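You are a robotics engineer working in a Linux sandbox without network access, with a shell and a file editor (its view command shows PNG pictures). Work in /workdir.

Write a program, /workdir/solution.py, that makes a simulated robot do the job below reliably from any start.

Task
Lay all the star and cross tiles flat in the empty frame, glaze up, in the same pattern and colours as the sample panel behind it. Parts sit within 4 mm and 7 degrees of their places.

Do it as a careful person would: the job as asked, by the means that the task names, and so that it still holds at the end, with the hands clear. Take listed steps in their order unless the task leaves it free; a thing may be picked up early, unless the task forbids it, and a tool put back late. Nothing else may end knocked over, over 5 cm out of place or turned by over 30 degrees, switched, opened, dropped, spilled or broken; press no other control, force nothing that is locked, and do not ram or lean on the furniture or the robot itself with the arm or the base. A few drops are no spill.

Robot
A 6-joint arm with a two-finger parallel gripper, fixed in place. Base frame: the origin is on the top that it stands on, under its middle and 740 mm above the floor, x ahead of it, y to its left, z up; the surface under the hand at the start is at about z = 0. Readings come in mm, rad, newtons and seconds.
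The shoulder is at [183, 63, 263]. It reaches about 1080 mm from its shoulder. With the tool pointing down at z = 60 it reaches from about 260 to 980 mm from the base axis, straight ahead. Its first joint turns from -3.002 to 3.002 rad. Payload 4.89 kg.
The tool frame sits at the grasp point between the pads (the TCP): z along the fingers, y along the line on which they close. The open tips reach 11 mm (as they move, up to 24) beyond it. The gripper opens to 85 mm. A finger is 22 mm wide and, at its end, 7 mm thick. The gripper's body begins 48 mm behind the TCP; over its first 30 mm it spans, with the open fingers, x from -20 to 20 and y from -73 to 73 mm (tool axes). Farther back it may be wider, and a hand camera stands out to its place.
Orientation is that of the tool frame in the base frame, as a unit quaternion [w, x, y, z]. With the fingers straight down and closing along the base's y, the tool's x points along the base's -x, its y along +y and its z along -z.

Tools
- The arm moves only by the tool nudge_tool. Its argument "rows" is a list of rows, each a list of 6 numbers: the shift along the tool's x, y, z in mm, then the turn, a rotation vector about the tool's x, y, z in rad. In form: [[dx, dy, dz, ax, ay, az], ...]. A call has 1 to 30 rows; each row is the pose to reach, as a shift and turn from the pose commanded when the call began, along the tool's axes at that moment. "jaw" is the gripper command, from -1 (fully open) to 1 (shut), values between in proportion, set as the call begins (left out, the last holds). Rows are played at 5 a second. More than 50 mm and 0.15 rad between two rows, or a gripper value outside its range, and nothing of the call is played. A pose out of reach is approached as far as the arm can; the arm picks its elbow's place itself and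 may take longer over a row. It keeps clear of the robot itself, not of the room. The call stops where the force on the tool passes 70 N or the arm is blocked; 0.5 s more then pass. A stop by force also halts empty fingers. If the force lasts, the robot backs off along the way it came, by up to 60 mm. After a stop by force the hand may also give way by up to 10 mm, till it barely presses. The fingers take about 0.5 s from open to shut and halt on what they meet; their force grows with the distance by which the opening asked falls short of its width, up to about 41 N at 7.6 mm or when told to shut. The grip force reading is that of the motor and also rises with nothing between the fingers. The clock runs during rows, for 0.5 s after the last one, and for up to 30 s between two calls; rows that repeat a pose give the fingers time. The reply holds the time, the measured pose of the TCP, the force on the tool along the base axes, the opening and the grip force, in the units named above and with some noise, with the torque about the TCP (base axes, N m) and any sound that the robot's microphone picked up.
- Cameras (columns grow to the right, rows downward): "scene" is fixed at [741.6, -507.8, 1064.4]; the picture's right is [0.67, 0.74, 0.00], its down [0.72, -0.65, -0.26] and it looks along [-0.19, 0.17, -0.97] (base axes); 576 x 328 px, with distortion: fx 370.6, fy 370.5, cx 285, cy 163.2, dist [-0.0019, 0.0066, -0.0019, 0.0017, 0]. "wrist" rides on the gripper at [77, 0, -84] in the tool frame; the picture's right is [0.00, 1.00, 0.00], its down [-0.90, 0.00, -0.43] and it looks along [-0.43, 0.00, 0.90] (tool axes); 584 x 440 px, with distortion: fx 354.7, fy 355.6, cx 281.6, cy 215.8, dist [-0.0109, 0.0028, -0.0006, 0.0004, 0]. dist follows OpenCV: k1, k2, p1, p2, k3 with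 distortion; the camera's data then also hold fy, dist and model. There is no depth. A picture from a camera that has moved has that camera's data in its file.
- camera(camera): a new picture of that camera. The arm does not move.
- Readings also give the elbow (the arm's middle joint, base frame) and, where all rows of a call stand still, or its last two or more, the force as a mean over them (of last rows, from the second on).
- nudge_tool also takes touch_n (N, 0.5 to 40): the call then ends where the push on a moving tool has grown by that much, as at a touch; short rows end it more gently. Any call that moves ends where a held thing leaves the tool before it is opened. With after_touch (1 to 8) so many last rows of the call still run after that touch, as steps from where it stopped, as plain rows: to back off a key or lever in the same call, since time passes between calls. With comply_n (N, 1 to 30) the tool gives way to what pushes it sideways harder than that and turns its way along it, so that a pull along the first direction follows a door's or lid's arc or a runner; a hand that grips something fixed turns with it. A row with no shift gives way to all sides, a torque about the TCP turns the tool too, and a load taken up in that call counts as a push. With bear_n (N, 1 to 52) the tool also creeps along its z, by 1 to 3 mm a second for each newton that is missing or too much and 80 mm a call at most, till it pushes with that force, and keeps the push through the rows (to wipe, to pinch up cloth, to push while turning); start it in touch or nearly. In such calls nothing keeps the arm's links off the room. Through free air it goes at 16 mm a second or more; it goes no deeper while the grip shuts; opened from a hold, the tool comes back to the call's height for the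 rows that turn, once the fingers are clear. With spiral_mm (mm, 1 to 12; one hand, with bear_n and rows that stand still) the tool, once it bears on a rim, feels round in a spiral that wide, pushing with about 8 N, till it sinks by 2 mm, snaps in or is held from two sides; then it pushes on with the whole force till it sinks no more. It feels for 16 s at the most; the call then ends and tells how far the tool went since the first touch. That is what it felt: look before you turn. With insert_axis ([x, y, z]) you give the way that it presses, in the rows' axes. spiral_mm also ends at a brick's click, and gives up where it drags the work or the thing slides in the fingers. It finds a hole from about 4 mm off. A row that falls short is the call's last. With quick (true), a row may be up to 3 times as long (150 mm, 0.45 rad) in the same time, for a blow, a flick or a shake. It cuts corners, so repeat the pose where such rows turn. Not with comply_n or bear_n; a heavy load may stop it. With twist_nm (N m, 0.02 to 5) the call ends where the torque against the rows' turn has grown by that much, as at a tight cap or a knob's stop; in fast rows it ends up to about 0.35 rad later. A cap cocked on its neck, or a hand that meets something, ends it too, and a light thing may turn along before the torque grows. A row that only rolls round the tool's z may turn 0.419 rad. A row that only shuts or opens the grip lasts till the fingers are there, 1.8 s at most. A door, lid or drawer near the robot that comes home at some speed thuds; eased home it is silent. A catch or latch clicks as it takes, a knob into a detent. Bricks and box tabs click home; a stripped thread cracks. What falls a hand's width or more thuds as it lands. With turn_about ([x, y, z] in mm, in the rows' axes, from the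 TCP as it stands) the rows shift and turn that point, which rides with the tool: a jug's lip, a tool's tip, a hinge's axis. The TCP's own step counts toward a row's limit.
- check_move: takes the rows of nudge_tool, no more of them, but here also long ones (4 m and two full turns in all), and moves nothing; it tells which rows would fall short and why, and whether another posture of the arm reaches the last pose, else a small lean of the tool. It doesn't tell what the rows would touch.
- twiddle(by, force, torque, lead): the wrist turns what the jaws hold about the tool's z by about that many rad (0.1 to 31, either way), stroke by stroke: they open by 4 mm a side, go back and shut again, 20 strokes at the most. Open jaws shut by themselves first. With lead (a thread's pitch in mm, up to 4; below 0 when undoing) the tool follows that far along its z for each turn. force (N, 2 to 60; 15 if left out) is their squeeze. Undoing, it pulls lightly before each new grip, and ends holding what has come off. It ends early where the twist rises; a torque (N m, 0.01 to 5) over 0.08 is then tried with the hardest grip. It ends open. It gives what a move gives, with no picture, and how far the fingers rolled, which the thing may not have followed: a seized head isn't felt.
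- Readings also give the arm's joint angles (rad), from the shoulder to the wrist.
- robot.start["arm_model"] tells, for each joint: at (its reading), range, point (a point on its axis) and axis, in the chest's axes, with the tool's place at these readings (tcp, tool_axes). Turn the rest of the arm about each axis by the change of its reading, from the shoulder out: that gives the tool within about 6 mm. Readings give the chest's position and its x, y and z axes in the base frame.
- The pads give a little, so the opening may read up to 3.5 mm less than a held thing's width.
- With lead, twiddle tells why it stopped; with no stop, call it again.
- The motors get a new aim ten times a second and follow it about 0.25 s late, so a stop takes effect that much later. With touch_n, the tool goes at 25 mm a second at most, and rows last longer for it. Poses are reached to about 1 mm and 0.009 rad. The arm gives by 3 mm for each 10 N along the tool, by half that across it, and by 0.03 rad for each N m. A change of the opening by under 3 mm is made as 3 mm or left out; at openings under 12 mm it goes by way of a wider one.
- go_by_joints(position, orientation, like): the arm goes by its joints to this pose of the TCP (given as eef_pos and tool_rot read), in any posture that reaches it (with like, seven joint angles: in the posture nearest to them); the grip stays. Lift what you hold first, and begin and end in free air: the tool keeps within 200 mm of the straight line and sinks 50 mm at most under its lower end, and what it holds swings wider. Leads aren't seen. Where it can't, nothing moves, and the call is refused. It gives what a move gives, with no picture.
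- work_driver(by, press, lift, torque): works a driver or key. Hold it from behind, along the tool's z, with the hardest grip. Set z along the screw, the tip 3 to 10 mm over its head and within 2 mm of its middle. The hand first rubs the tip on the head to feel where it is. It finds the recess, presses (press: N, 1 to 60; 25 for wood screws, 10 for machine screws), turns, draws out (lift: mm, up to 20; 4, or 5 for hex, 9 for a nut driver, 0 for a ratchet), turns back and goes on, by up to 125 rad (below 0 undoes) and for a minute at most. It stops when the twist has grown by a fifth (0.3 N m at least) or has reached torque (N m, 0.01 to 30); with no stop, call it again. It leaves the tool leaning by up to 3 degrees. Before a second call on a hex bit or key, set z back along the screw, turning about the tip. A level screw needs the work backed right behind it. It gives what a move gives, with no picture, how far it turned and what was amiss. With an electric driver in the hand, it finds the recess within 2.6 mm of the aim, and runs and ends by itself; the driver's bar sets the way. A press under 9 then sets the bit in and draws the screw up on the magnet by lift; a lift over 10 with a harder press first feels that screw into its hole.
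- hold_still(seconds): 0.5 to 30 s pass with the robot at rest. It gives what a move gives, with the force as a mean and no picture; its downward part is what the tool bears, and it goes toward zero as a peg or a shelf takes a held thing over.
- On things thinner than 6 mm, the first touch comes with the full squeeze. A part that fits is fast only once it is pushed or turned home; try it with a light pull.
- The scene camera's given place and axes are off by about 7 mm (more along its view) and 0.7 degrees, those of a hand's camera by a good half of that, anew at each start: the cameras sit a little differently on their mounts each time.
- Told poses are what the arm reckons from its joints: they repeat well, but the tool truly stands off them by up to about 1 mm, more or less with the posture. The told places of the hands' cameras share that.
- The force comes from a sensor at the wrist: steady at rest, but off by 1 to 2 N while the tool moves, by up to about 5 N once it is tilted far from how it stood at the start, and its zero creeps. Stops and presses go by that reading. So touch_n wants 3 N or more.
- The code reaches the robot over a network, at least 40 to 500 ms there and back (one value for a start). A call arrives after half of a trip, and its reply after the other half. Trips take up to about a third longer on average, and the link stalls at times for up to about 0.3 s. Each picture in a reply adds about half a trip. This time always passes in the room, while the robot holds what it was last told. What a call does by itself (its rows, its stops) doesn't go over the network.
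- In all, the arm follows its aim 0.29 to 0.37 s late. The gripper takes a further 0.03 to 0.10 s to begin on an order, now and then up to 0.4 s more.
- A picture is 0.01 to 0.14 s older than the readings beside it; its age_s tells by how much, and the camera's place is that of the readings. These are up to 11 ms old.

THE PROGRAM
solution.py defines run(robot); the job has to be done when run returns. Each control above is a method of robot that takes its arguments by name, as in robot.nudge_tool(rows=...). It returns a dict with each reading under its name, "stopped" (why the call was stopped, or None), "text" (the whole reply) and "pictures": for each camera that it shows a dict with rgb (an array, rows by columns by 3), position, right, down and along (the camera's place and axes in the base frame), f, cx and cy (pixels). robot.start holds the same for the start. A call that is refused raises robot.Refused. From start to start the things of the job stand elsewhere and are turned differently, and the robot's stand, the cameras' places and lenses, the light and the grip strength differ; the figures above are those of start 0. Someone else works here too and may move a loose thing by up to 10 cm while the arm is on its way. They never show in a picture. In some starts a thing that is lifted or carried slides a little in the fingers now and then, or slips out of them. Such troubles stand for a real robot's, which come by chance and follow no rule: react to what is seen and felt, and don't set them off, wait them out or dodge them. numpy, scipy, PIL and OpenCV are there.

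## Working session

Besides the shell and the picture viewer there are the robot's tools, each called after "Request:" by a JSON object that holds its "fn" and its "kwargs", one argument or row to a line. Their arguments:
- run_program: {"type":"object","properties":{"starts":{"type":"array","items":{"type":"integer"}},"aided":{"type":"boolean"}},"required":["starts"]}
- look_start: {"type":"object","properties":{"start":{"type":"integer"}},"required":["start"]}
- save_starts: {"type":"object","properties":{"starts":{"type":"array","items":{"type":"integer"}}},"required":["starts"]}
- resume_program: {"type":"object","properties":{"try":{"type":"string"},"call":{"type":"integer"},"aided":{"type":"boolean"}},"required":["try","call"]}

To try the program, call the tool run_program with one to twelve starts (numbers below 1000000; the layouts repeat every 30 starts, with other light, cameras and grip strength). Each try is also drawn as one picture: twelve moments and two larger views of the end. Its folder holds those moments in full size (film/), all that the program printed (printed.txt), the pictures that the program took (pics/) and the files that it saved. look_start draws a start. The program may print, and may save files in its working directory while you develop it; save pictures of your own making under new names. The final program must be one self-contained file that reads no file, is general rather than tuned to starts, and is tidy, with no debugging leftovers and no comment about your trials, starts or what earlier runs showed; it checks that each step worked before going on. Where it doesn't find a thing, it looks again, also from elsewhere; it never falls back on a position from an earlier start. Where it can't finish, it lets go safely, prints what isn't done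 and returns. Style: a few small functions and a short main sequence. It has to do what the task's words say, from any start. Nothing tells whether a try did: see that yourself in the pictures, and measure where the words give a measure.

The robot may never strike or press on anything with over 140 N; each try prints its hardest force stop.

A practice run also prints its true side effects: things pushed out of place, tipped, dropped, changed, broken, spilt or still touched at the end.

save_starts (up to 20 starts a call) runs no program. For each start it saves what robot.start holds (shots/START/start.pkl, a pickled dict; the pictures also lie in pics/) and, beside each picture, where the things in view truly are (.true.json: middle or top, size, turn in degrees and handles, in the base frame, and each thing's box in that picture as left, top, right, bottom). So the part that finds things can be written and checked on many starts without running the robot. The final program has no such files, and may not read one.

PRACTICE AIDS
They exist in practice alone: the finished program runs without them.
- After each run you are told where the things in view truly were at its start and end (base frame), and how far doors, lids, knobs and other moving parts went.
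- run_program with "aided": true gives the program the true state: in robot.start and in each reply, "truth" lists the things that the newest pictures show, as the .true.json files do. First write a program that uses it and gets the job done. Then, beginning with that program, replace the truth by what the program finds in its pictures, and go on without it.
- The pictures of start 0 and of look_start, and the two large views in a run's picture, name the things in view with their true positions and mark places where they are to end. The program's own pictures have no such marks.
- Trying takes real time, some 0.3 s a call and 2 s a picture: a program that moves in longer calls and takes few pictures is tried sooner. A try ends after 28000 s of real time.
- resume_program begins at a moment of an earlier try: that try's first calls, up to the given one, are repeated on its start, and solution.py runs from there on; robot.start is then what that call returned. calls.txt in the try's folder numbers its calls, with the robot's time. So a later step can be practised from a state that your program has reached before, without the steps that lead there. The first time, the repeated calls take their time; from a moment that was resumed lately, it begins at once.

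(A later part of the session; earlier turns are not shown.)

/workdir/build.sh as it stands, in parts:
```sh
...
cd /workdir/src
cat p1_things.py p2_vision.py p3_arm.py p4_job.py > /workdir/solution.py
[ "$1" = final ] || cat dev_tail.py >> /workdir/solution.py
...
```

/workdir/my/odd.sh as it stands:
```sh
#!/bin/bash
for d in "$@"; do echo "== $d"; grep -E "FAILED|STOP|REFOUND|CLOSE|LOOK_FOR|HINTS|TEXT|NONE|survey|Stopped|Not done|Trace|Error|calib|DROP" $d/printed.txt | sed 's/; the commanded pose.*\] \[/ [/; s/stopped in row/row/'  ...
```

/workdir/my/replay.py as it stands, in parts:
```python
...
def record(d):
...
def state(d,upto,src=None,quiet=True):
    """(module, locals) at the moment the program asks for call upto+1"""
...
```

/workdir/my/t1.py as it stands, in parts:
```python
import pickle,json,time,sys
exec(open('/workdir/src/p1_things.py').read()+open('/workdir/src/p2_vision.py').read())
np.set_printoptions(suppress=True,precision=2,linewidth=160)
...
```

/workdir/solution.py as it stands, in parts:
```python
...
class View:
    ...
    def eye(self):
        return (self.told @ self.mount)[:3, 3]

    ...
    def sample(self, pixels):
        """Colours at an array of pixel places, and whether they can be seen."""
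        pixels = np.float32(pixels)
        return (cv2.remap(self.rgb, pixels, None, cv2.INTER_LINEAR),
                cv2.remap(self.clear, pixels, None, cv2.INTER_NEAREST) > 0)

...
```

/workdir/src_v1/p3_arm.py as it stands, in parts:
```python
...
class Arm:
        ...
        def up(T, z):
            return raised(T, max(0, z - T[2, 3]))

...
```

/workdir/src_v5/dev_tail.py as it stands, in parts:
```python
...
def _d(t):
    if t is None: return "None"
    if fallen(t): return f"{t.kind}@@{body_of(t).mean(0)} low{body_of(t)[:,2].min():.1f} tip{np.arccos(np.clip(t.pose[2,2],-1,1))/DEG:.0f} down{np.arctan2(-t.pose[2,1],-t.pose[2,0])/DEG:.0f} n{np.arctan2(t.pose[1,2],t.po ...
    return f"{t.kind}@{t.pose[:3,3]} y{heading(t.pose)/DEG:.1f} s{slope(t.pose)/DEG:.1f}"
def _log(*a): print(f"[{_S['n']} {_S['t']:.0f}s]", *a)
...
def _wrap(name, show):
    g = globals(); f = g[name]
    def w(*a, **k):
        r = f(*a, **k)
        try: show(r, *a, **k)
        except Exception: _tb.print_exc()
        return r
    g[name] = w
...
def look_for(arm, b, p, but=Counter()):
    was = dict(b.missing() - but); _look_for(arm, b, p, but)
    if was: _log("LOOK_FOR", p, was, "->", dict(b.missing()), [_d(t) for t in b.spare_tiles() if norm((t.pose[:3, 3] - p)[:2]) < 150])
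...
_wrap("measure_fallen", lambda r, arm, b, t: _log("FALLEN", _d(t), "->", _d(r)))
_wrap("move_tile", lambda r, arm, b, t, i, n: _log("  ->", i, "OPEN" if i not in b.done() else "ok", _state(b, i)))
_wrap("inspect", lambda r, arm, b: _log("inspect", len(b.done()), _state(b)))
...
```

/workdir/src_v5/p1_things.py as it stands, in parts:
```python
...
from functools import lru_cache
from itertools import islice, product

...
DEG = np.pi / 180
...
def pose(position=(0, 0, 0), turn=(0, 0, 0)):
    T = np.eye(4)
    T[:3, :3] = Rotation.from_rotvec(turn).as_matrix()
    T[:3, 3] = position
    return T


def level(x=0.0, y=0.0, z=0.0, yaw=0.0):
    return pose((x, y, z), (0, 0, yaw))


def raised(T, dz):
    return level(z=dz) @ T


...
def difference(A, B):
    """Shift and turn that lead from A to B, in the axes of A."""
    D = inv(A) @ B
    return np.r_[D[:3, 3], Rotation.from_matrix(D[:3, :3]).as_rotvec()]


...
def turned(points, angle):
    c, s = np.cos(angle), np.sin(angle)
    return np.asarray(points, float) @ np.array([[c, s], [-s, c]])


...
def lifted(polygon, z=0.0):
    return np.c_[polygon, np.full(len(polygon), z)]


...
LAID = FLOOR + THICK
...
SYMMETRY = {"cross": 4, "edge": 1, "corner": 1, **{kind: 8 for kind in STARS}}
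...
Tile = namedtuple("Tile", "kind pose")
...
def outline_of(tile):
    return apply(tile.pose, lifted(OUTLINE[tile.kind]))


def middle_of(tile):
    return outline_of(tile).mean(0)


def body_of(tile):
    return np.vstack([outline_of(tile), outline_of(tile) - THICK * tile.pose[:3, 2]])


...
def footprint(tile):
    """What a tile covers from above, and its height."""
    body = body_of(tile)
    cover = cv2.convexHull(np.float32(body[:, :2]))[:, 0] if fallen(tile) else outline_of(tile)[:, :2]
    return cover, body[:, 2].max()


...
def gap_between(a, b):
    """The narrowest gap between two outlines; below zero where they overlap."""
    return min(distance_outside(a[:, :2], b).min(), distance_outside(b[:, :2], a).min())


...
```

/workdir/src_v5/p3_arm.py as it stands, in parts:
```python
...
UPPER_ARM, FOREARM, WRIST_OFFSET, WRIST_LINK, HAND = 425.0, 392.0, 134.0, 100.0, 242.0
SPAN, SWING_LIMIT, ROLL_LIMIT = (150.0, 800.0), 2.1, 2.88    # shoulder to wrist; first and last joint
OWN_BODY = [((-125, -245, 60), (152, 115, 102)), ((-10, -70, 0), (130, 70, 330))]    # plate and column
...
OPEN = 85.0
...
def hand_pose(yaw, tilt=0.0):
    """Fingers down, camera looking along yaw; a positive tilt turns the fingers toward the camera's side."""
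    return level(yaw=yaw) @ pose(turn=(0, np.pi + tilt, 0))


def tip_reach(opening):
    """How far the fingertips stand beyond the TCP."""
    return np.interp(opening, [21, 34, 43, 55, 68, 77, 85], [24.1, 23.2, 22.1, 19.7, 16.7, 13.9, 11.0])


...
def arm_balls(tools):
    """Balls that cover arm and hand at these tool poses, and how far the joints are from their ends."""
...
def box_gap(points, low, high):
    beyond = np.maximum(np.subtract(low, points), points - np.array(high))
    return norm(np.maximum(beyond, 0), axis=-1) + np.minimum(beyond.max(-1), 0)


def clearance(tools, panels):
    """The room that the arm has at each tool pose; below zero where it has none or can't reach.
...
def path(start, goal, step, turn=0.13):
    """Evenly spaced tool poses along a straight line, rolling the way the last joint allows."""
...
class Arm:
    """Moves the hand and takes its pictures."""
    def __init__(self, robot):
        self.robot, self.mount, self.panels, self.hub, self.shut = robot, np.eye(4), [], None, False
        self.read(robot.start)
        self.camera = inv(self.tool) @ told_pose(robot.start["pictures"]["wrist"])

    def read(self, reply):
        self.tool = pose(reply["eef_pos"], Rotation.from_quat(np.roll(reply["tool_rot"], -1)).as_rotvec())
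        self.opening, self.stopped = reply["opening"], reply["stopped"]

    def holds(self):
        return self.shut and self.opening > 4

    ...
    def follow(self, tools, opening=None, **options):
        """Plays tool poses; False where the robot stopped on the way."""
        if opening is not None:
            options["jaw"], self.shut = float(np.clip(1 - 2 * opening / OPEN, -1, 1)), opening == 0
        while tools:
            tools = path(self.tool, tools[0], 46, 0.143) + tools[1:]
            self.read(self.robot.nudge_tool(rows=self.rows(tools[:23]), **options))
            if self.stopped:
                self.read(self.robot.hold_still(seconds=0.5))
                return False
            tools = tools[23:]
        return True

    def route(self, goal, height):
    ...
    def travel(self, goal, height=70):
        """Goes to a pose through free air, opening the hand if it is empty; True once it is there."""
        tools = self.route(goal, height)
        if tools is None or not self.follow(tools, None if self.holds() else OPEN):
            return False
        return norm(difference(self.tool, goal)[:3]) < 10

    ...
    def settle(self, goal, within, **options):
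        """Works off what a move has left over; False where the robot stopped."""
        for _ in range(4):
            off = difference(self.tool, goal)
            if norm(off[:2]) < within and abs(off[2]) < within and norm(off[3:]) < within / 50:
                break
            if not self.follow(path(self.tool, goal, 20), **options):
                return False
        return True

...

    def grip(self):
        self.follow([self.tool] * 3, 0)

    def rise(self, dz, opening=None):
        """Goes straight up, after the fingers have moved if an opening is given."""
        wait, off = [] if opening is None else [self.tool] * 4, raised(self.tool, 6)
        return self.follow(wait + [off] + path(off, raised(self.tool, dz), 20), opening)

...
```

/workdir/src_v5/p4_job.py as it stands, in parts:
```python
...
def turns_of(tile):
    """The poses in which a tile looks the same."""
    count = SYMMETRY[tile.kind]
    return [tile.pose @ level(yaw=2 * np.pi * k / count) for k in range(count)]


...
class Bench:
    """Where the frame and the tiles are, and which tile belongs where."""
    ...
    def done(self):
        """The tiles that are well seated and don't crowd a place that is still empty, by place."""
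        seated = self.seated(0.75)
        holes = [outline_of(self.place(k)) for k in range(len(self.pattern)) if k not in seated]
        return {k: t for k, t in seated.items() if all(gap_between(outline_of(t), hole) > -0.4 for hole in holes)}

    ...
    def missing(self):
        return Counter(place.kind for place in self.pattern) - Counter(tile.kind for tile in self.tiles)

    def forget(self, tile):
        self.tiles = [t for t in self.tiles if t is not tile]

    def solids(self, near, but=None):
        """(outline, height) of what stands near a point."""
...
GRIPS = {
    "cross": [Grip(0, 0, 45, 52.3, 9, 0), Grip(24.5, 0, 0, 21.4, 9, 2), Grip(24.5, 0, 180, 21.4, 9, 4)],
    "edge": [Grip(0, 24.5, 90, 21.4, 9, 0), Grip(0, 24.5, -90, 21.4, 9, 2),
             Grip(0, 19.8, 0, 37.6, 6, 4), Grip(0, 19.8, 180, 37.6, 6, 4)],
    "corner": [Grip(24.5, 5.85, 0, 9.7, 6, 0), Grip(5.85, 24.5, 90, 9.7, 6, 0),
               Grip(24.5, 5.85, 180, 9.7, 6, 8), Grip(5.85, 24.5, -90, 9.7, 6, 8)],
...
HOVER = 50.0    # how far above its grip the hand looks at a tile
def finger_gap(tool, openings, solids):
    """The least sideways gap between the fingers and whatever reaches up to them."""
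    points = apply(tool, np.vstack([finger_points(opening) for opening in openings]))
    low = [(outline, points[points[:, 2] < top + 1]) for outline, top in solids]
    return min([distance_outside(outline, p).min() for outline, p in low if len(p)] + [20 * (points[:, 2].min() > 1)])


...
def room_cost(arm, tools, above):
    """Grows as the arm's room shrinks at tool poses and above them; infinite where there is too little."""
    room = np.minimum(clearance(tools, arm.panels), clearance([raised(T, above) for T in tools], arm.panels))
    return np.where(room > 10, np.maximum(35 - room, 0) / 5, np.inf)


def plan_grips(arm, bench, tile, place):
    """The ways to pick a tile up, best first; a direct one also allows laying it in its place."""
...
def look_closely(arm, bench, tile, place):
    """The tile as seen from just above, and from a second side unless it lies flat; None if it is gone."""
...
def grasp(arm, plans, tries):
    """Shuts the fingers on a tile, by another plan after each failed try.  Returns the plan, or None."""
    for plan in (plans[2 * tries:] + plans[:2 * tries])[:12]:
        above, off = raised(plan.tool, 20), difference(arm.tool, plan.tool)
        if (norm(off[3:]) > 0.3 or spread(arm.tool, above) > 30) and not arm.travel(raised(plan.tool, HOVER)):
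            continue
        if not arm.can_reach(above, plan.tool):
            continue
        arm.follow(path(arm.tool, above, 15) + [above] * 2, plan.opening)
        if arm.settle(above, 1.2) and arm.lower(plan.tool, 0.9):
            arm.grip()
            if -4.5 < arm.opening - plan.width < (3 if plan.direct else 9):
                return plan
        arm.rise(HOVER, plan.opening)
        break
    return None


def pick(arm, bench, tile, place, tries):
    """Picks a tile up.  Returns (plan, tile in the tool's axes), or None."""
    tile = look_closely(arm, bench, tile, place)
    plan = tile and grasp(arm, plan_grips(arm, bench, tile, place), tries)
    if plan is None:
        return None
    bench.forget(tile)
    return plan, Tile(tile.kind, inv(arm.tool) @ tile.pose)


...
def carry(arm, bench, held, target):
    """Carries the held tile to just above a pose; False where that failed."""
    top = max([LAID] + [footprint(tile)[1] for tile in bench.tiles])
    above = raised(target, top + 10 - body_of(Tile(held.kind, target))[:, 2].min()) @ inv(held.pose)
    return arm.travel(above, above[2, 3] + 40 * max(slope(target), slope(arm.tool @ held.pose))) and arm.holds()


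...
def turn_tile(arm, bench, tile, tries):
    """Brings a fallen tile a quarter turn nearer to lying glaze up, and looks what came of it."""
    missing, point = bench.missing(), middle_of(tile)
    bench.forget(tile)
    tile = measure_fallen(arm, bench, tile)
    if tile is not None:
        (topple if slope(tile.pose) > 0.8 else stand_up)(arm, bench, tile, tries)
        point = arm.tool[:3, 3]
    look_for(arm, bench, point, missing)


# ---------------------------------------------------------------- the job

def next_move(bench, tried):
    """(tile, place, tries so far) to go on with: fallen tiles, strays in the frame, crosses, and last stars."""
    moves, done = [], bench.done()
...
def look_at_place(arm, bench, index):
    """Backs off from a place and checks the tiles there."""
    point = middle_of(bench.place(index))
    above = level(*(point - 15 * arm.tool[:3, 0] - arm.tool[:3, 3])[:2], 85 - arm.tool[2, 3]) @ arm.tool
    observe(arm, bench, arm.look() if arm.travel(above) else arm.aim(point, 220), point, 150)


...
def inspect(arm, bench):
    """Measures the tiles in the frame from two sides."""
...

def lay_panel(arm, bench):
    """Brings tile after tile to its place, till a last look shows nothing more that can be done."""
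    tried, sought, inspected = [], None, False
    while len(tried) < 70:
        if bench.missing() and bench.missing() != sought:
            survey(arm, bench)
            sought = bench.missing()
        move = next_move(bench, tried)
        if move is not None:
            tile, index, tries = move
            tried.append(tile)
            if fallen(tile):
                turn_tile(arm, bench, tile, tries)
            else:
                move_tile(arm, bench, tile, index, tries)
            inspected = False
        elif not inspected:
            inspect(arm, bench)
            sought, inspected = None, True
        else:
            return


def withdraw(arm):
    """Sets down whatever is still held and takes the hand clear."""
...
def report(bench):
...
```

```bash
cd /workdir; sed 's/; the commanded pose.*\] \[/ [/; s/stopped in row/row/; s/the force on the tool changed by as much as was asked/touch/' runs/018_start38/printed.txt | cut -c1-200 | head -150
```

```text
[8 14s] calib [-3.4  3.  -0.2 -3.8  1.3  1.3] [477.2 209.2   0. ] -1.48 0.99 4
[10 16s] sample [ -6.  319.  131.8  62.    0.8   1.3] ['white', 'yellow', 'blue', 'blue', 'yellow', 'white']
[23 42s] survey 18 {}
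[29 53s] pick corner@[571.4 338.7  14. ] y-5.9 s0.0 cost 0.0 w 9.7 got 9.7 tilt 0 direct True
[31 56s]   held [ 0.2 -0.2  0.   0.  -0.   0.6] 9.7
[37 65s]   -> 0 ok 0:0.8/0.1
[43 74s] pick corner@[423.8 367.   14. ] y46.7 s0.0 cost 1.8 w 9.7 got 9.7 tilt 0 direct True
[45 76s]   held [ 0.1  0.1 -0.  -0.   0.   0.2] 9.7
[51 84s]   -> 1 ok 1:0.6/0.1
[57 96s] pick corner@[496.9 385.3  14. ] y-64.0 s0.0 cost 0.0 w 9.7 got 9.7 tilt 0 direct True
[59 98s]   held [-0.3  0.   0.   0.   0.   0.5] 9.7
[66 107s]   -> 3 ok 3:1.4/0.0
[72 118s] pick cross@[693.  160.4  14. ] y30.4 s0.0 cost 0.0 w 52.3 got 51.7 tilt 0 direct True
[74 120s]   held [ 0.1  0.3  0.  -0.   0.  -0. ] 51.7
[81 129s]   -> 10 ok 10:1.3/0.1
[88 144s] pick corner@[335.7 380.7  14. ] y26.1 s0.0 cost 2.9 w 9.7 got 9.7 tilt 0 direct True
[91 152s]   held [ 0.1  0.2 -0.  -0.   0.  -1. ] 9.7
[97 160s]   -> 2 ok 2:1.4/0.6
[104 174s] pick edge@[699.9 244.1  14. ] y9.9 s0.0 cost 0.0 w 21.4 got 21.6 tilt 0 direct True
[106 178s]   held [-0.3 -0.1 -0.   0.  -0.   0.3] 21.6
[109 183s] STOP row 10: touch [-0.1, -0.4, -0.2] 21.6
[113 188s]   -> 9 ok 9:1.0/0.1
[119 199s] pick edge@[679.1 320.4  14. ] y0.9 s0.0 cost 0.0 w 21.4 got 21.1 tilt 0 direct True
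[121 201s]   held [-0.1 -0.1 -0.   0.  -0.   0.2] 21.1
[128 210s]   -> 4 ok 4:1.0/0.0
[134 220s] pick edge@[679.9 420.5  14. ] y40.4 s0.0 cost 3.1 w 21.4 got 21.6 tilt 0 direct True
[136 223s]   held [  3.5   5.1 -21.4  33.  -13.6   3.8] 21.6
[136 223s]   LAY FAILED 5 21.6
[139 231s]   set aside edge@[502.3  22.9  16. ] y-1.8 s0.3
[141 233s]   -> 5 OPEN 
[147 242s] pick edge@[502.1  25.2  14. ] y-2.6 s0.0 cost 0.0 w 21.4 got 21.1 tilt 0 direct True
[150 248s]   held [ 0.4 -0.2  0.   0.  -0.   0.1] 21.1
[159 260s]   -> 8 ok 4:2.1/0.4 8:0.4/0.1
[165 272s] pick edge@[797.8 291.2  14. ] y-17.1 s0.0 cost 0.0 w 21.4 got 21.6 tilt 0 direct True
[167 275s]   held [ 0.2 -0.1 -0.  -0.  -0.  -0.1] 21.1
[170 279s] STOP row 5: touch [1.3, 0.0, 1.4] 21.1
[174 283s]   held [-0. -0. -0. -0. -0.  0.] 21.1
[177 287s] STOP row 6: touch [0.5, -0.1, 1.1] 21.1
[181 290s]   held [ 0.  0. -0. -0. -0.  0.] 21.1
[184 294s] STOP row 6: touch [0.3, -0.2, 1.1] 21.1
[188 297s]   held [ 0.1  0.  -0.  -0.  -0.   0.1] 21.1
[191 301s] STOP row 6: touch [0.4, -0.1, 1.0] 21.1
[193 304s]   LAY FAILED 5 21.1
[196 312s]   set aside edge@[504.3  22.4  15.2] y-1.0 s0.1
[198 313s]   -> 5 OPEN 1:2.1/0.0
[206 328s] pick edge@[504.3  22.4  15.2] y-1.0 s0.1 cost 3.6 w 21.4 got 21.6 tilt 0 direct True
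[209 335s]   held [ 0.1  0.8  0.  -0.   0.   0. ] 21.6
[223 354s] LOOK_FOR [518.5 287.7  84.8] {'corner': 1} -> {'corner': 1} []
[223 354s]   -> 7 ok 1:2.1/0.0 7:0.3/0.3
[227 361s] survey 18 {}
[229 364s] pick corner@[554.7 159.1  30. ] y-121.1 s0.0 FAILED
[229 364s]   -> 2 OPEN 1:2.2/0.0
[231 365s] pick corner@[555.  159.5  30. ] y-121.3 s0.0 FAILED
[231 365s]   -> 2 OPEN 1:2.2/0.1
[233 367s] pick corner@[555.2 159.6  30. ] y-121.2 s0.0 FAILED
[233 367s]   -> 2 OPEN 1:2.2/0.1
[239 376s] pick cross@[811.5  76.6  14. ] y4.5 s0.0 cost 0.0 w 52.3 got 51.7 tilt 0 direct True
[241 379s]   held [-0.4 -0.4 -0.   0.  -0.   0.1] 51.7
[248 388s]   -> 11 ok 11:0.9/0.1
[254 398s] pick edge@[839.6 212.5  14. ] y2.4 s0.0 cost 0.0 w 21.4 got 21.1 tilt 0 direct True
[256 401s]   held [ 0.4 -0.3 -0.   0.  -0.  -0. ] 21.1
[259 405s] STOP row 5: touch [0.6, 0.0, 1.8] 21.1
[263 408s]   held [-0.  0. -0.  0. -0.  0.] 21.1
[266 412s] STOP row 5: touch [0.6, -0.2, 1.7] 21.1
[270 416s]   held [ 0.  0. -0.  0. -0. -0.] 21.1
[273 419s] STOP row 5: touch [0.4, 0.7, 0.9] 21.1
[277 423s]   held [-0.  0. -0.  0. -0.  0.] 21.1
[280 427s] STOP row 5: touch [0.4, 0.1, 1.7] 21.1
[282 429s]   LAY FAILED 5 21.1
[285 437s]   set aside edge@[502.6  23.5  15. ] y-1.9 s0.1
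[287 439s]   -> 5 OPEN 1:2.0/0.0
[293 449s] pick edge@[815.7 425.9  14. ] y-22.9 s0.0 cost 0.0 w 21.4 got 21.6 tilt 0 direct True
[295 452s]   held [-0.4 -0.5 -0.   0.  -0.   0.2] 21.6
[298 456s] STOP row 5: touch [0.8, -0.4, 1.7] 21.6
[302 459s]   held [-0.  -0.  -0.   0.  -0.  -0.1] 21.6
[305 464s] STOP row 5: touch [0.5, 0.2, 1.7] 21.6
[309 467s]   held [ 0.  0. -0.  0. -0. -0.] 21.6
[312 471s] STOP row 6: touch [0.9, 0.7, 2.2] 21.6
[316 474s]   held [-0.  -0.  -0.   0.  -0.  -0.1] 21.6
[319 478s] STOP row 6: touch [0.6, 0.1, 1.5] 21.1
[321 481s]   LAY FAILED 5 21.1
[323 487s] STOP row 15: touch [0.5, -0.5, 1.1] 21.1
[325 490s]   set aside edge@[623.3  19.8  16.7] y-1.6 s0.1
[327 492s]   -> 5 OPEN 1:2.0/0.0
[334 506s] pick edge@[623.3  19.8  16.7] y-1.6 s0.1 cost 2.0 w 21.4 got 21.6 tilt 0 direct True
[336 510s]   held [ 0.6  0.8  0.  -0.  -0.   1. ] 21.6
[343 519s]   -> 6 ok 1:2.0/0.3 6:0.6/1.0
[350 533s] pick edge@[502.7  23.9  14. ] y-1.9 s0.0 cost 4.8 w 37.6 got 37.7 tilt 0 direct True
[352 534s]   held [-0.1  0.9  0.   0.  -0.  -0.2] 37.7
[355 539s] STOP row 6: touch [-0.1, 0.4, 1.2] 37.7
[359 542s]   held [-0. -0.  0.  0. -0.  0.] 37.7
[362 547s] STOP row 6: touch [0.2, 0.2, 1.5] 37.7
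[366 550s]   held [ 0.  0.  0.  0. -0. -0.] 37.7
[369 554s] STOP row 5: touch [0.8, 0.2, 1.5] 37.7
[373 558s]   held [-0. -0.  0.  0. -0. -0.] 37.7
[376 562s] STOP row 6: touch [-0.1, 0.5, 1.5] 37.7
[378 564s] STOP row 2: the held thing left the tool [0.4, 0.4, -0.1] 0.0
[379 565s]   LAY FAILED 5 0.0
[381 567s] LOOK_FOR [514.4 147.1  80.1] {'edge': 1} -> {} ['corner@[555.  159.7  30. ] y-121.3 s0.0', 'edge@[511.1 134.2  37.9] y-16.4 s22.1']
[381 567s]   -> 5 OPEN 1:2.0/0.3 5:5.7/27.8!
[385 575s] CLOSE edge@[511.1 134.2  37.9] y-16.4 s22.1 -> edge@[510.9 134.3  38.1] y-16.3 s22.4
[390 584s] pick edge@[511.1 134.2  37.9] y-16.4 s22.1 cost 12.1 w 21.4 got 21.1 tilt 22 direct True
[392 586s]   held [-0.3  0.3  0.   0.  -0.   0.1] 21.1
[395 590s] STOP row 7: touch [1.2, 0.1, 1.9] 21.1
[399 593s]   held [-0.1 -0.   0.   0.  -0.  -0. ] 21.1
[402 598s] STOP row 6: touch [-0.1, 0.3, 1.7] 21.1
[406 601s]   held [ 0.  0.  0.  0. -0.  0.] 21.1
[409 605s] STOP row 6: touch [0.1, -0.2, 0.8] 21.1
[413 608s]   held [-0. -0.  0.  0. -0. -0.] 21.1
[416 613s] STOP row 7: touch [1.1, 0.2, 1.2] 21.1
[418 615s]   LAY FAILED 5 21.1
[421 623s]   set aside edge@[502.1  22.6  15. ] y-1.7 s0.1
[423 625s]   -> 5 OPEN 1:2.1/0.0
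[429 634s] pick yellow@[343.1  31.   14. ] y0.9 s0.0 cost 3.7 w 77.2 got 77.1 tilt 0 direct True
[431 637s]   held [ 0.2  0.4  0.   0.  -0.  -0. ] 77.1
[437 645s]   -> 16 ok 1:2.1/0.0 16:0.6/0.8
[444 655s] pick white@[222.7 236.6  14. ] y25.9 s0.0 cost 4.0 w 77.2 got 77.1 tilt 0 direct True
[446 658s]   held [-0.2 -0.   0.   0.   0.  -0. ] 77.1
[457 670s]   -> 17 ok 1:2.1/0.0 17:0.4/0.6
[463 680s] pick blue@[232.5 117.2  14. ] y29.3 s0.0 cost 17.6 w 77.2 got 77.1 tilt 20 direct False
[466 689s]   set aside blue@[267.9 224.4  14.9] y58.3 s0.4
[466 689s]   -> 15 OPEN 1:2.1/0.0
[472 698s] pick blue@[267.9 224.4  14.9] y58.3 s0.4 cost 0.0 w 77.2 got 77.1 tilt 0 direct True
[473 699s] STOP row 4: the held thing left the tool [0.2, 0.9, -0.3] 0.0
[474 700s]   LAY FAILED 15 0.0
[476 702s] LOOK_FOR [357.  242.4  61.4] {'blue': 1} -> {} ['blue@[276.7 226.6  14. ] y11.5 s0.0']
[476 702s]   -> 15 OPEN 1:2.1/0.0
[483 714s] pick blue@[276.7 226.6  14. ] y11.5 s0.0 cost 0.4 w 77.2 got 77.1 tilt 0 direct True
[485 716s]   held [-0.   0.1  0.   0.  -0.   0. ] 77.1
[491 724s]   -> 15 ok 1:2.1/0.0 15:0.7/0.1
[497 734s] pick white@[109.4 258.3  14. ] y1.9 s0.0 cost 16.5 w 77.2 got 77.1 tilt 10 direct False
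[500 742s]   set aside white@[150.3 318.6  15.3] y-1.5 s0.2
[500 742s]   -> 12 OPEN 1:2.1/0.0
[506 751s] pick white@[150.3 318.6  15.3] y-1.5 s0.2 cost 0.0 w 77.2 got 77.1 tilt 0 direct True
[508 753s]   held [-0.2  0.2  0.   0.   0.   0.1] 77.1
[514 761s]   -> 12 ok 1:2.1/0.0 12:0.5/0.3
[520 771s] pick yellow@[154.5 464.6  14. ] y2.5 s0.0 cost 0.0 w 77.2 got 77.1 tilt 0 direct True
[522 774s]   held [-0.5  0.   0.   0.   0.  -0.1] 77.1
[529 783s]   -> 13 ok 1:2.1/0.0 13:0.4/0.1
[535 793s] pick blue@[262.1 365.1  14. ] y0.3 s0.0 cost 0.0 w 77.2 got 77.1 tilt 0 direct True
[537 796s]   held [ 0.1  0.1  0.   0.   0.  -0. ] 77.1
[540 800s] STOP row 5: touch [0.6, -0.1, 0.4] 77.1
[544 803s]   held [-0.  0.  0.  0.  0.  0.] 77.1
[547 808s] STOP row 6: touch [0.4, 1.1, 1.5] 77.1
[551 811s]   held [ 0. -0.  0.  0.  0.  0.] 77.1
[554 815s] STOP row 5: touch [-0.5, 0.6, 1.0] 77.1
[558 818s]   held [-0. -0.  0.  0.  0. -0.] 77.1
[561 822s] STOP row 6: touch [-0.2, 0.7, 0.6] 77.1
[563 824s]   LAY FAILED 14 77.1
[566 833s]   set aside blue@[686.2 154.4  15.3] y-61.4 s0.2
```

```bash
cd /workdir; cat > my/t38.py <<'E'
import sys,numpy as np,cv2
sys.path.insert(0,'my'); import replay
d=sys.argv[1]; _,calls=replay.record(d)
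a,b=int(sys.argv[2]),int(sys.argv[3])
ims=[]
for c in range(a,b+1):
    p=(calls[c-1][2].get('pictures') or {}).get('wrist')
    if p is None or calls[c-1][0]!='camera': continue
    im=np.uint8(255*(p['rgb'][:,:,::-1]/255.)**.75); im=cv2.resize(im,(438,330),interpolation=cv2.INTER_AREA); cv2.putText(im,str(c),(5,20),0,.6,(0,255,255),1); ims.append(im)
while len(ims)%4: ims.append(0*ims[0])
cv2.imwrite('my/o.png',np.vstack([np.hstack(ims[i:i+4]) for i in range(0,len(ims),4)]))
print(len(ims))
E
python my/t38.py runs/018_start38 97 168
python - <<'E'
import sys,numpy as np
sys.path.insert(0,'/workdir/my'); import replay
_,calls=replay.record('/workdir/runs/018_start16')
for c in range(270,282):
    n,k,o=calls[c-1]
    print(c,n,{a:b for a,b in k.items() if a!='rows'},len(k.get('rows',[])),o.get('eef_pos'),o.get('tool_rot'),o.get('opening'),o.get('ft_force'), o['text'][:300] if n=='check_move' else '')
print(calls[273][2]['text'])
E
```

```text
16
270 nudge_tool {'jaw': -1.0} 8 [287.7, -169.5, 71.3] [0.002, 0.852, 0.524, 0.001] 85.2 [0.5, -0.8, 0.2] 
271 camera {'camera': 'wrist'} 0 None None None None 
272 check_move {} 2 None None None None every row is in reach
273 nudge_tool {'jaw': -1.0} 4 [286.4, -170.5, 41.5] [-0.005, 0.854, 0.52, -0.001] 85.2 [0.6, 0.0, -0.1] 
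274 nudge_tool {'touch_n': 4} 11 [287.0, -170.9, 28.9] [0.0, 0.852, 0.524, 0.0] 85.2 [-0.6, -0.6, 0.4] 
275 nudge_tool {'touch_n': 4} 1 [287.0, -170.9, 28.9] [0.0, 0.852, 0.524, 0.0] 85.2 [-0.5, -0.6, 0.3] 
276 nudge_tool {'touch_n': 4} 1 [287.0, -170.9, 28.9] [0.0, 0.852, 0.524, 0.0] 85.2 [-0.7, -0.5, 0.1] 
277 nudge_tool {'touch_n': 4} 1 [287.0, -170.9, 28.9] [0.0, 0.852, 0.524, 0.0] 85.2 [-0.5, -0.6, 0.2] 
278 nudge_tool {'touch_n': 4} 1 [287.0, -170.9, 28.9] [0.0, 0.852, 0.524, 0.0] 85.2 [-0.6, -0.7, 0.3] 
279 nudge_tool {'jaw': 1.0} 3 [288.9, -172.8, 37.9] [0.004, 0.851, 0.525, 0.003] 0.0 [2.5, -2.1, 9.5] 
280 hold_still {'seconds': 0.5} 0 [288.9, -172.9, 38.0] [0.005, 0.851, 0.525, 0.002] 0.0 [-0.2, -1.3, 0.5] 
281 nudge_tool {'jaw': -1.0} 8 [288.7, -173.0, 88.3] [0.006, 0.851, 0.525, 0.002] 84.8 [0.0, -1.0, -0.4] 
time_s: 446.2
eef_pos: [287.0, -170.9, 28.9]
tool_rot: [0.0, 0.852, 0.524, 0.0]
ft_force: [-0.6, -0.6, 0.4]
torque: [0.1, -0.09, 0.01]
opening: 85.2
grip_force: 0.1
joint angles: [-1.136, 0.346, 0.0, 2.779, 3.126, 1.571, 0.902]
elbow: [127.0, -128.1, 663.1]
out of reach, approached as far as the arm can: row 10 (row 10: the arm would meet the robot's body; short by 5.0 mm and 0.0 rad)
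joints allow a turn about the tool's z of: [0.0, -3.84]
chest position: [-0.0, -0.1, 263.0]
chest axes: [[1.0, 0.0, 0.0], [0.0, 1.0, 0.0], [0.0, 0.0, 1.0]]
```

View /workdir/my/o.png

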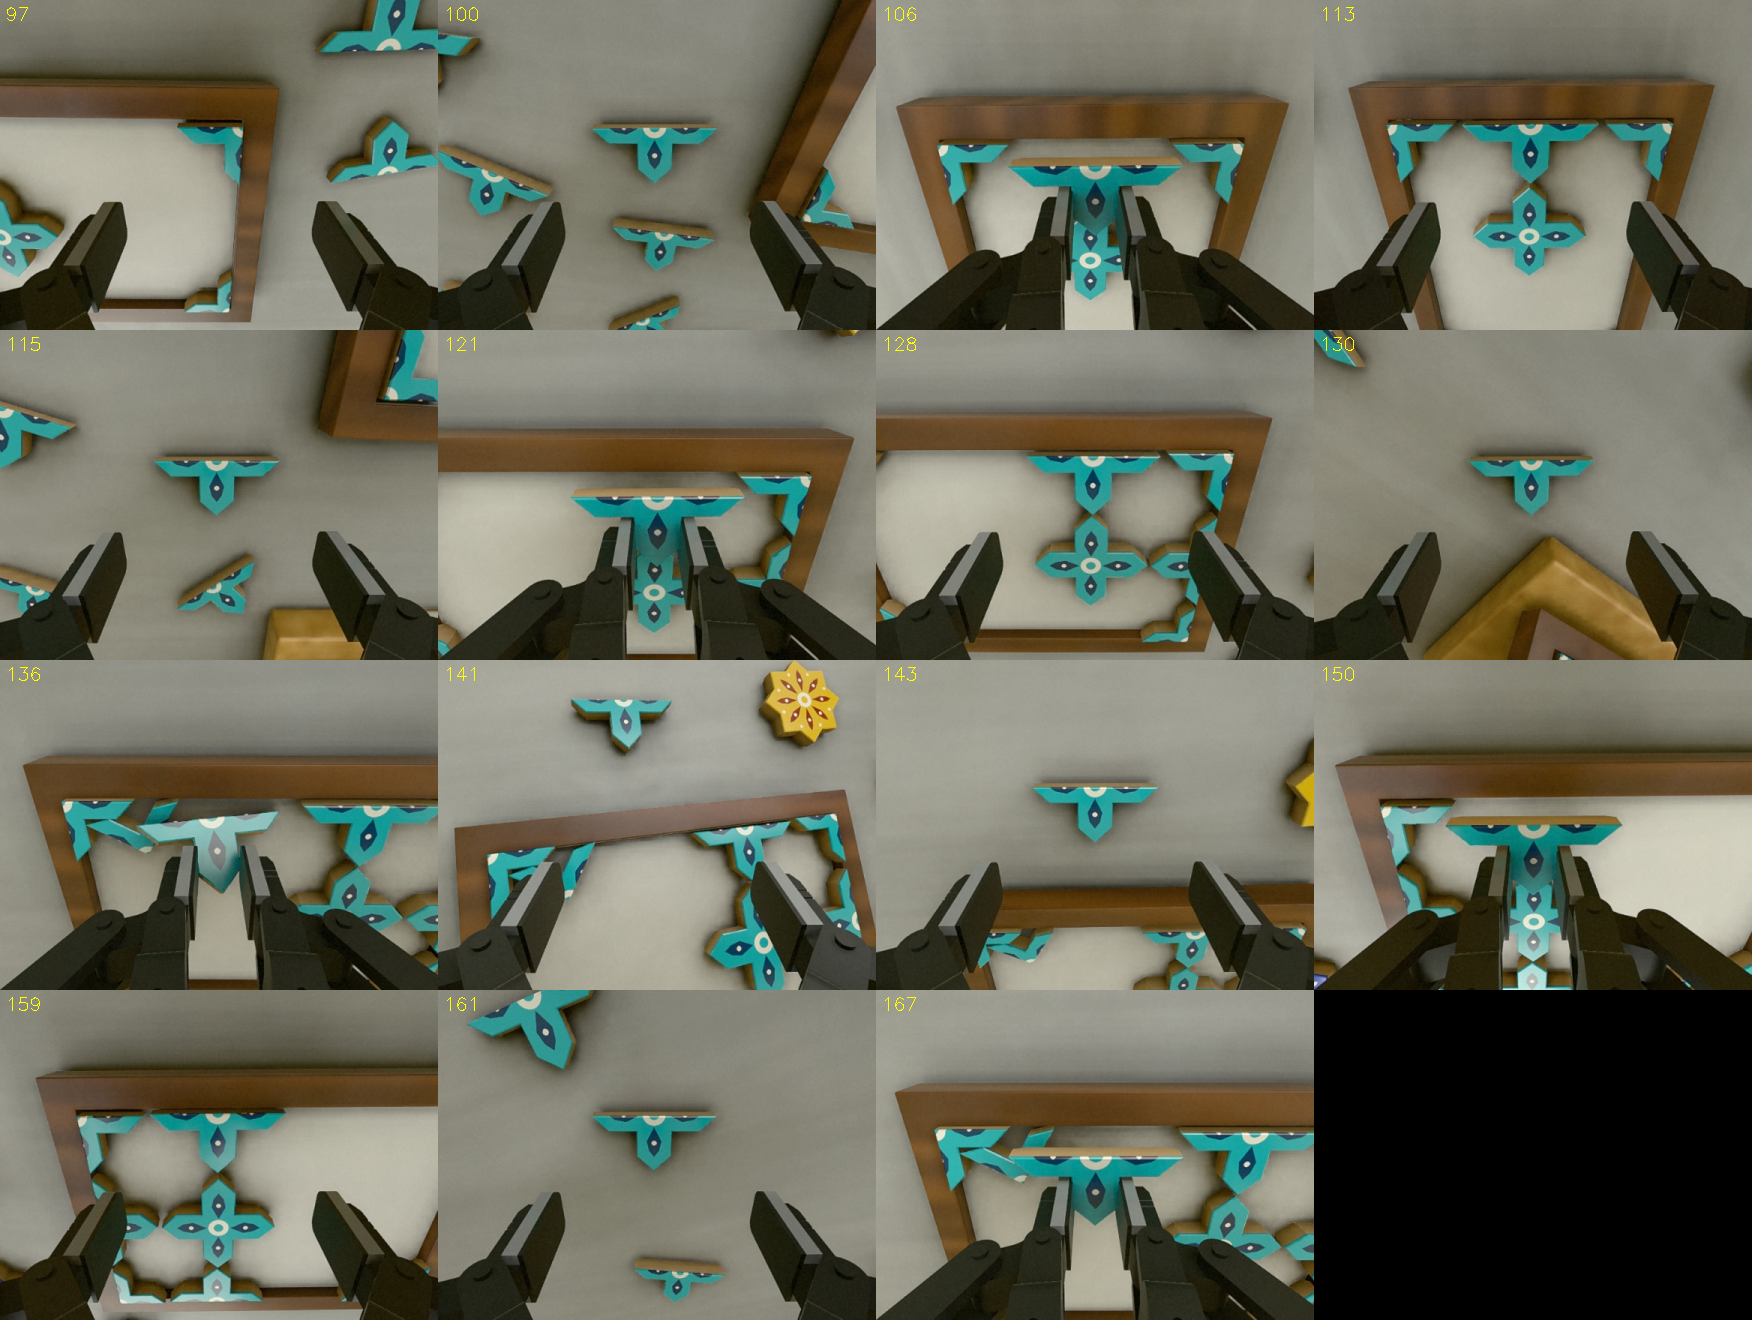

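```bash
cd /workdir; python - <<'E'
import glob,re
for f in sorted(glob.glob('runs/0*/printed.txt')):
    last=''
    for l in open(f):
        if ' pick ' in l: last=l.split('pick ')[1].split('@')[0]+' '+(re.search(r'w \S+',l) or [''])[0]
        m=re.search(r'held \[(.*)\]',l)
        if m:
            v=[float(x) for x in m.group(1).split()]
            if max(map(abs,v))>2.5: print(f.split('/')[1],last,l.strip()[:90])
        if 'held NONE' in l or 'left the tool' in l: print(f.split('/')[1],last,re.sub(r';.*\] \[',' [',l.strip())[:100])
E
python - <<'E'
import sys,numpy as np
sys.path.insert(0,'/workdir/my'); import replay
np.set_printoptions(suppress=True,precision=1,linewidth=220)
m,L=replay.state('/workdir/runs/018_start16',274); arm=L['arm']
for dz in (20,0,-7):
    T=m.raised(arm.tool,dz); c,r,sp=m.arm_balls(T[None]); print(dz,m.clearance([T],arm.panels),sp)
    for box in m.OWN_BODY: g=m.box_gap(c,*box)-r; k=g[0].argmin(); print('   ',k,c[0,k],g[0,k])
print(np.c_[c[0],r])
E
```

```text
006_start0 corner w 9.7 [42 96s]   held [-2.3 -0.2  2.9  0.2  0.5 -0. ] 9.6
007_start2 yellow w 68.2 [257 420s]   held [-0.4  2.4 -4.8  6.8  2.6  1.3] 66.3
007_start2 white w 68.2 [301 486s] STOP stopped in row 6: the held thing left the tool [0.6, 0.2, 0.4] 4.4
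007_start2 blue w 68.2 [327 521s] STOP stopped in row 5: the held thing left the tool [1.0, -1.8, 1.2] 0.0
007_start2 yellow w 68.2 [448 693s] STOP stopped in row 7: the held thing left the tool [0.4, -0.2, 0.0] 0.0
007_start9 edge w 21.4 [243 369s] STOP stopped in row 4: the held thing left the tool [0.4, -0.2, 0.3] 0.0
010_start17 edge w 21.4 [188 344s] STOP stopped in row 5: the held thing left the tool [-0.4, 1.2, -0.3] 0.0
010_start17 blue w 68.2 [264 475s] STOP stopped in row 6: the held thing left the tool [-0.2, 1.2, 0.6] 0.0
010_start9 yellow w 68.2 [260 424s] STOP stopped in row 8: the held thing left the tool [-0.5, 0.9, 0.5] 0.0
011_start3 corner w 9.7 [112 204s]   held NONE 9.6
011_start3 edge w 21.4 [259 461s]   held [ 0.1 -1.5 -0.9 -2.8 -0.1  0.1] 21.6
011_start3 corner w 9.7 [304 534s]   held NONE 9.6
014_start13 white w 77.2 [287 487s] STOP stopped in row 4: the held thing left the tool [0.4, -0.5, -0.5] 0.0
014_start13 blue w 77.2 [325 546s]   held [-0.4 -0.8 -1.8  0.2 -0.3  4. ] 76.8
014_start7 edge w 21.4 [153 275s]   held [ 0.5 -0.3 -2.2  3.3  0.2  0.3] 21.4
014_start7 edge w 21.4 [202 358s] STOP stopped in row 10: the held thing left the tool [-0.3, 0.5, -0.9] 0.0
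014_start7 yellow w 77.2 [228 400s] STOP stopped in row 4: the held thing left the tool [-0.8, 0.1, -0.4] 0.0
014_start7 blue w 77.2 [277 478s]   held [ 0.4 -0.9 -0.  -0.  -0.  -4.5] 76.9
015_start11 edge w 21.4 [113 192s]   held [ 0.3 -0.8 -2.3  6.9 -0.5  0. ] 21.2
015_start11 cross w 52.3 [195 328s]   held [ 2.3 -2.6 -0.  -0.  -0.  -0.2] 51.7
015_start11 edge w 21.4 [238 398s]   held [ 0.3 -0.7 -0.5 -2.6 -0.8  1. ] 21.2
015_start11 blue w 77.2 [282 465s]   held [-0.3  0.5 -0.   0.  -0.  -5.1] 76.9
015_start11 white w 77.2 [310 507s]   held [-0.6  0.9 -0.  -0.  -0.   5. ] 76.9
015_start11 yellow w 77.2 [328 533s] STOP stopped in row 6: the held thing left the tool [-0.2, 0.1, -0.1] 0.0
015_start8 cross w 52.3 [75 132s]   held [ 0.4  0.6 -5.1 -0.4  0.5 -0. ] 51.6
015_start8 edge w 21.4 [166 282s] STOP stopped in row 5: the held thing left the tool [-0.2, 0.5, -0.1] 0.0
015_start8 yellow w 77.2 [349 579s]   held [ 0.5 -0.9 -0.   0.  -0.   3.9] 76.8
018_start16 edge w 21.4 [216 364s]   held [-0.2 -3.4 -3.3 -4.1 -0.1  0.3] 21.6
018_start38 edge w 21.4 [136 223s]   held [  3.5   5.1 -21.4  33.  -13.6   3.8] 21.6
018_start38 edge w 37.6 [378 564s] STOP stopped in row 2: the held thing left the tool [0.4, 0.4, -0.1] 0.0
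018_start38 blue w 77.2 [473 699s] STOP stopped in row 4: the held thing left the tool [0.2, 0.9, -0.3] 0.0
018_start38 blue w 77.2 [655 951s] STOP stopped in row 5: the held thing left the tool [0.8, -0.1, 0.2] 0.0
018_start38 edge w 21.4 [718 1038s]   held [ 0.3 -1.  -1.8 -3.   0.3  0. ] 21.6
20 [14.5] [3.1]
    34 [ 242.4 -148.3  103.9] 65.3965889961458
    19 [ 144.9 -126.6  290.9] 14.513154189845345
0 [14.5] [0.8]
    34 [ 242.4 -148.3   83.9] 65.37661922277303
    19 [ 144.9 -126.6  270.9] 14.513154189845345
-7 [14.5] [0.6]
    34 [ 242.4 -148.3   76.9] 65.37661922277303
    19 [ 144.9 -126.6  263.9] 14.513154189845345
[[ 219.4  -15.6  459.4   55. ]
 [ 227.9  -34.   508.4   55. ]
 [ 236.5  -52.5  557.5   55. ]
 [ 245.   -70.9  606.6   55. ]
 [ 253.6  -89.3  655.7   55. ]
 [ 146.5 -139.   655.7   58. ]
 [ 204.1 -112.2  655.7   58. ]
 [ 261.7  -85.5  655.7   58. ]
 [ 134.7 -144.4  655.7   42. ]
 [ 134.2 -143.2  612.2   42. ]
 [ 133.6 -142.   568.6   42. ]
 [ 133.1 -140.8  525.1   42. ]
 [ 132.5 -139.6  481.6   42. ]
 [ 131.9 -138.4  438.    42. ]
 [ 131.4 -137.2  394.5   42. ]
 [ 130.8 -136.   351.    42. ]
 [ 130.3 -134.8  307.4   42. ]
 [ 129.7 -133.6  263.9   42. ]
 [ 111.6 -142.   263.9   44. ]
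 [ 144.9 -126.6  263.9   44. ]
 [ 178.2 -111.1  263.9   44. ]
 [ 211.6  -95.7  263.9   44. ]
 [ 244.9  -80.2  263.9   44. ]
 [ 240.7  -71.1  263.9   44. ]
 [ 257.5 -107.4  263.9   44. ]
 [ 274.4 -143.7  263.9   44. ]
 [ 291.2 -180.   263.9   44. ]
 [ 287.  -170.9  283.9   43. ]
 [ 287.  -170.9  242.2   43. ]
 [ 287.  -170.9  200.4   43. ]
 [ 287.  -170.9  158.7   43. ]
 [ 287.  -170.9  116.9   43. ]
 [ 309.6 -126.3  121.9   26. ]
 [ 323.1  -99.5  116.9   26. ]
 [ 242.4 -148.3   76.9   25. ]
 [ 272.1 -163.4   76.9   25. ]
 [ 301.9 -178.4   76.9   25. ]
 [ 331.6 -193.5   76.9   25. ]
 [ 251.3 -152.9   31.9   16. ]
 [ 275.1 -164.9   31.9   16. ]
 [ 298.9 -176.9   31.9   16. ]
 [ 322.7 -188.9   31.9   16. ]]
```

```bash
cd /workdir; python - <<'E'
p='src/p3_arm.py'; s=open(p).read()
def rep(a,b):
    global s
    assert s.count(a)==1,a
    s=s.replace(a,b)
rep("SPAN, SWING_LIMIT, ROLL_LIMIT = (150.0, 800.0)","SPAN, SWING_LIMIT, ROLL_LIMIT = (156.0, 800.0)")
rep("self.robot, self.mount, self.panels, self.hub, self.shut = robot, np.eye(4), [], None, False",
    "self.robot, self.mount, self.panels, self.hub, self.asked = robot, np.eye(4), [], None, OPEN")
rep("return self.shut and self.opening > 4","return self.opening > self.asked + 4")
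rep("""options["jaw"], self.shut = float(np.clip(1 - 2 * opening / OPEN, -1, 1)), opening == 0""",
    """options["jaw"], self.asked = float(np.clip(1 - 2 * opening / OPEN, -1, 1)), opening""")
rep('''        """Works off what a move has left over; False where the robot stopped."""''','''        """Works off what a move has left over; False where the robot stopped or falls short."""''')
rep('''                return False
        return True

    def lower''','''                return False
        return norm(difference(self.tool, goal)[:3]) < 2.5

    def lower''')
rep('''    def grip(self):
        self.follow([self.tool] * 3, 0)
''','''    def grip(self, width=0.0):
        """Grips with the full force, but lets the fingers, which lengthen as they close, go little further."""
        self.follow([self.tool] * 3, width - 14 if width > 26 else 0)
''')
open(p,'w').write(s)

p='src/p4_job.py'; s=open(p).read()
rep('''            arm.grip()
            if -4.5''','''            arm.grip(plan.width)
            if -4.5''')
rep('''    """Carries the held tile to just above a pose; False where that failed."""
    top = max([LAID] + [footprint(tile)[1] for tile in bench.tiles])
''','''    """Carries the held tile to above a pose, higher if it is held by a leg and may droop; False where that failed."""
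    top = max([LAID] + [footprint(tile)[1] for tile in bench.tiles]) + 20 * (SYMMETRY[held.kind] == 1)
''')
rep('''def pick(arm, bench, tile, place, tries):
    """Picks a tile up.  Returns (plan, tile in the tool's axes), or None."""
    tile = look_closely(arm, bench, tile, place)
    plan = tile and grasp(arm, plan_grips(arm, bench, tile, place), tries)
    if plan is None:
''','''def roomier(bench, tile):
    """The pose, a straight slide away, that leaves a hemmed-in tile the most room."""
    outline, low = outline_of(tile), body_of(tile)[:, 2].min()
    others = [other for other, top in bench.solids(middle_of(tile), tile) if top > low + 2]

    def room(shift):
        return min([14] + [gap_between(other, outline + shift) for other in others])

    least, shifts = min(room(0), 0) - 0.5, [np.zeros(3)]
    for way in lifted(np.vstack([turned([[1, 0]], a) for a in np.arange(0, 360, 15) * DEG])):
        shifts += takewhile(lambda shift: room(shift) > least, np.outer(range(4, 49, 4), way))
    return pose(max(shifts, key=lambda shift: room(shift) - 0.05 * norm(shift))) @ tile.pose


def slide(arm, bench, tile, place, tries):
    """Slides a tile under the shut fingertips: into its place if that is near, else away from its neighbours."""
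    home = min(turns_of(place), key=lambda T: norm(difference(T, tile.pose)[3:]))
    near = norm(difference(home, tile.pose) * [1, 1, 5, 30, 30, 30]) < 12
    move = (home if near else roomier(bench, tile)) @ inv(tile.pose)
    tip = hand_pose(0) @ level(z=-tip_reach(0))
    tools = [T @ level(grip.x, grip.y, 0, grip.yaw * DEG) @ tip for grip in GRIPS[tile.kind] for T in turns_of(tile)]
    others = bench.solids(middle_of(tile), tile)
    costs = room_cost(arm, tools, HOVER) + [max(3 - finger_gap(T, [0], others), 0) for T in tools]
    usable = [tools[k] for k in np.argsort(costs) if costs[k] < np.inf]
    for tool in (usable[tries:] + usable[:tries])[:4]:
        if arm.travel(raised(tool, HOVER), 100):
            arm.grip()
            if arm.settle(raised(tool, 12), 1.2):
                arm.lower(raised(tool, -2), 1.5)
                arm.follow([arm.tool] * 5 + path(arm.tool, move @ arm.tool, 3, 0.05), bear_n=6)
                bench.forget(tile)
            arm.rise(HOVER)
            return


def pick(arm, bench, tile, place, tries):
    """Picks a tile up, or slides it if no grip fits.  Returns (plan, tile in the tool's axes), or None."""
    tile = look_closely(arm, bench, tile, place)
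    if tile is None:
        return None
    plans = plan_grips(arm, bench, tile, place)
    if not plans:
        slide(arm, bench, tile, place, tries)
    plan = grasp(arm, plans, tries)
    if plan is None:
''')
rep('''        point = arm.tool[:3, 3]
        if plan.direct and bench.missing() == missing:
            look_at_place(arm, bench, index)
            point = arm.tool[:3, 3]
    look_for(arm, bench, point, missing)
''','''        point = arm.tool[:3, 3]
        if plan.direct and held is None:
            look_at_place(arm, bench, index)
            point = arm.tool[:3, 3]
    look_for(arm, bench, point, missing)
    if picked is not None and plan.direct and index not in bench.done():
        inspect(arm, bench)
''')
open(p,'w').write(s)
p='src/p1_things.py'; s=open(p).read()
rep("from itertools import islice, product","from itertools import islice, product, takewhile")
open(p,'w').write(s)
p='src/dev_tail.py'; s=open(p).read()
rep('_wrap("move_tile"','_wrap("roomier", lambda r, b, t: _log("  ROOMIER", r[:3, 3] - t.pose[:3, 3]))\n_wrap("slide", lambda r, arm, b, t, p, n: _log("  SLID", _d(t)))\n_wrap("move_tile"')
open(p,'w').write(s)
E
cat > my/mkresume.py <<'E'
"""usage: mkresume.py RUN CALL [body] -> appends a harness with the record as it was at that call"""
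import sys,pickle,numpy as np
sys.path.insert(0,'/workdir/my'); import replay
m,L=replay.state(sys.argv[1],int(sys.argv[2])); arm,b=L['arm'],L['bench']
assert L['at']==int(sys.argv[2]),L['at']
T=lambda ts:[(t.kind,t.pose.tolist()) for t in ts]
st=dict(mount=arm.mount.tolist(),camera=arm.camera.tolist(),frame=b.frame.tolist(),sample=b.sample.tolist(),pattern=T(b.pattern),tiles=T(b.tiles))
body=sys.argv[3] if len(sys.argv)>3 else "lay_panel(arm, bench)"
open('/workdir/solution.py','a').write(f'''
_ST = {st!r}
def _run(robot):
    arm = Arm.__new__(Arm); arm.robot, arm.mount, arm.camera, arm.asked = robot, np.array(_ST["mount"]), np.array(_ST["camera"]), OPEN
    arm.read(robot.hold_still(seconds=0.5)); bench = Bench(np.array(_ST["frame"])); bench.sample = np.array(_ST["sample"])
    arm.panels, arm.hub = [bench.sample], bench.frame[:3, 3]
    bench.pattern, bench.tiles = ([Tile(k, np.array(p)) for k, p in _ST[n]] for n in ("pattern", "tiles"))
    {body}
    withdraw(arm); report(bench)
''')
E
./build.sh; python my/mkresume.py runs/018_start38 227; sed -n 225,230p runs/018_start38/calls.txt
```

```text
225 357.6 s camera
226 360.6 s nudge_tool
227 360.6 s camera
228 363.6 s nudge_tool
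229 363.7 s camera
230 365.2 s nudge_tool
```

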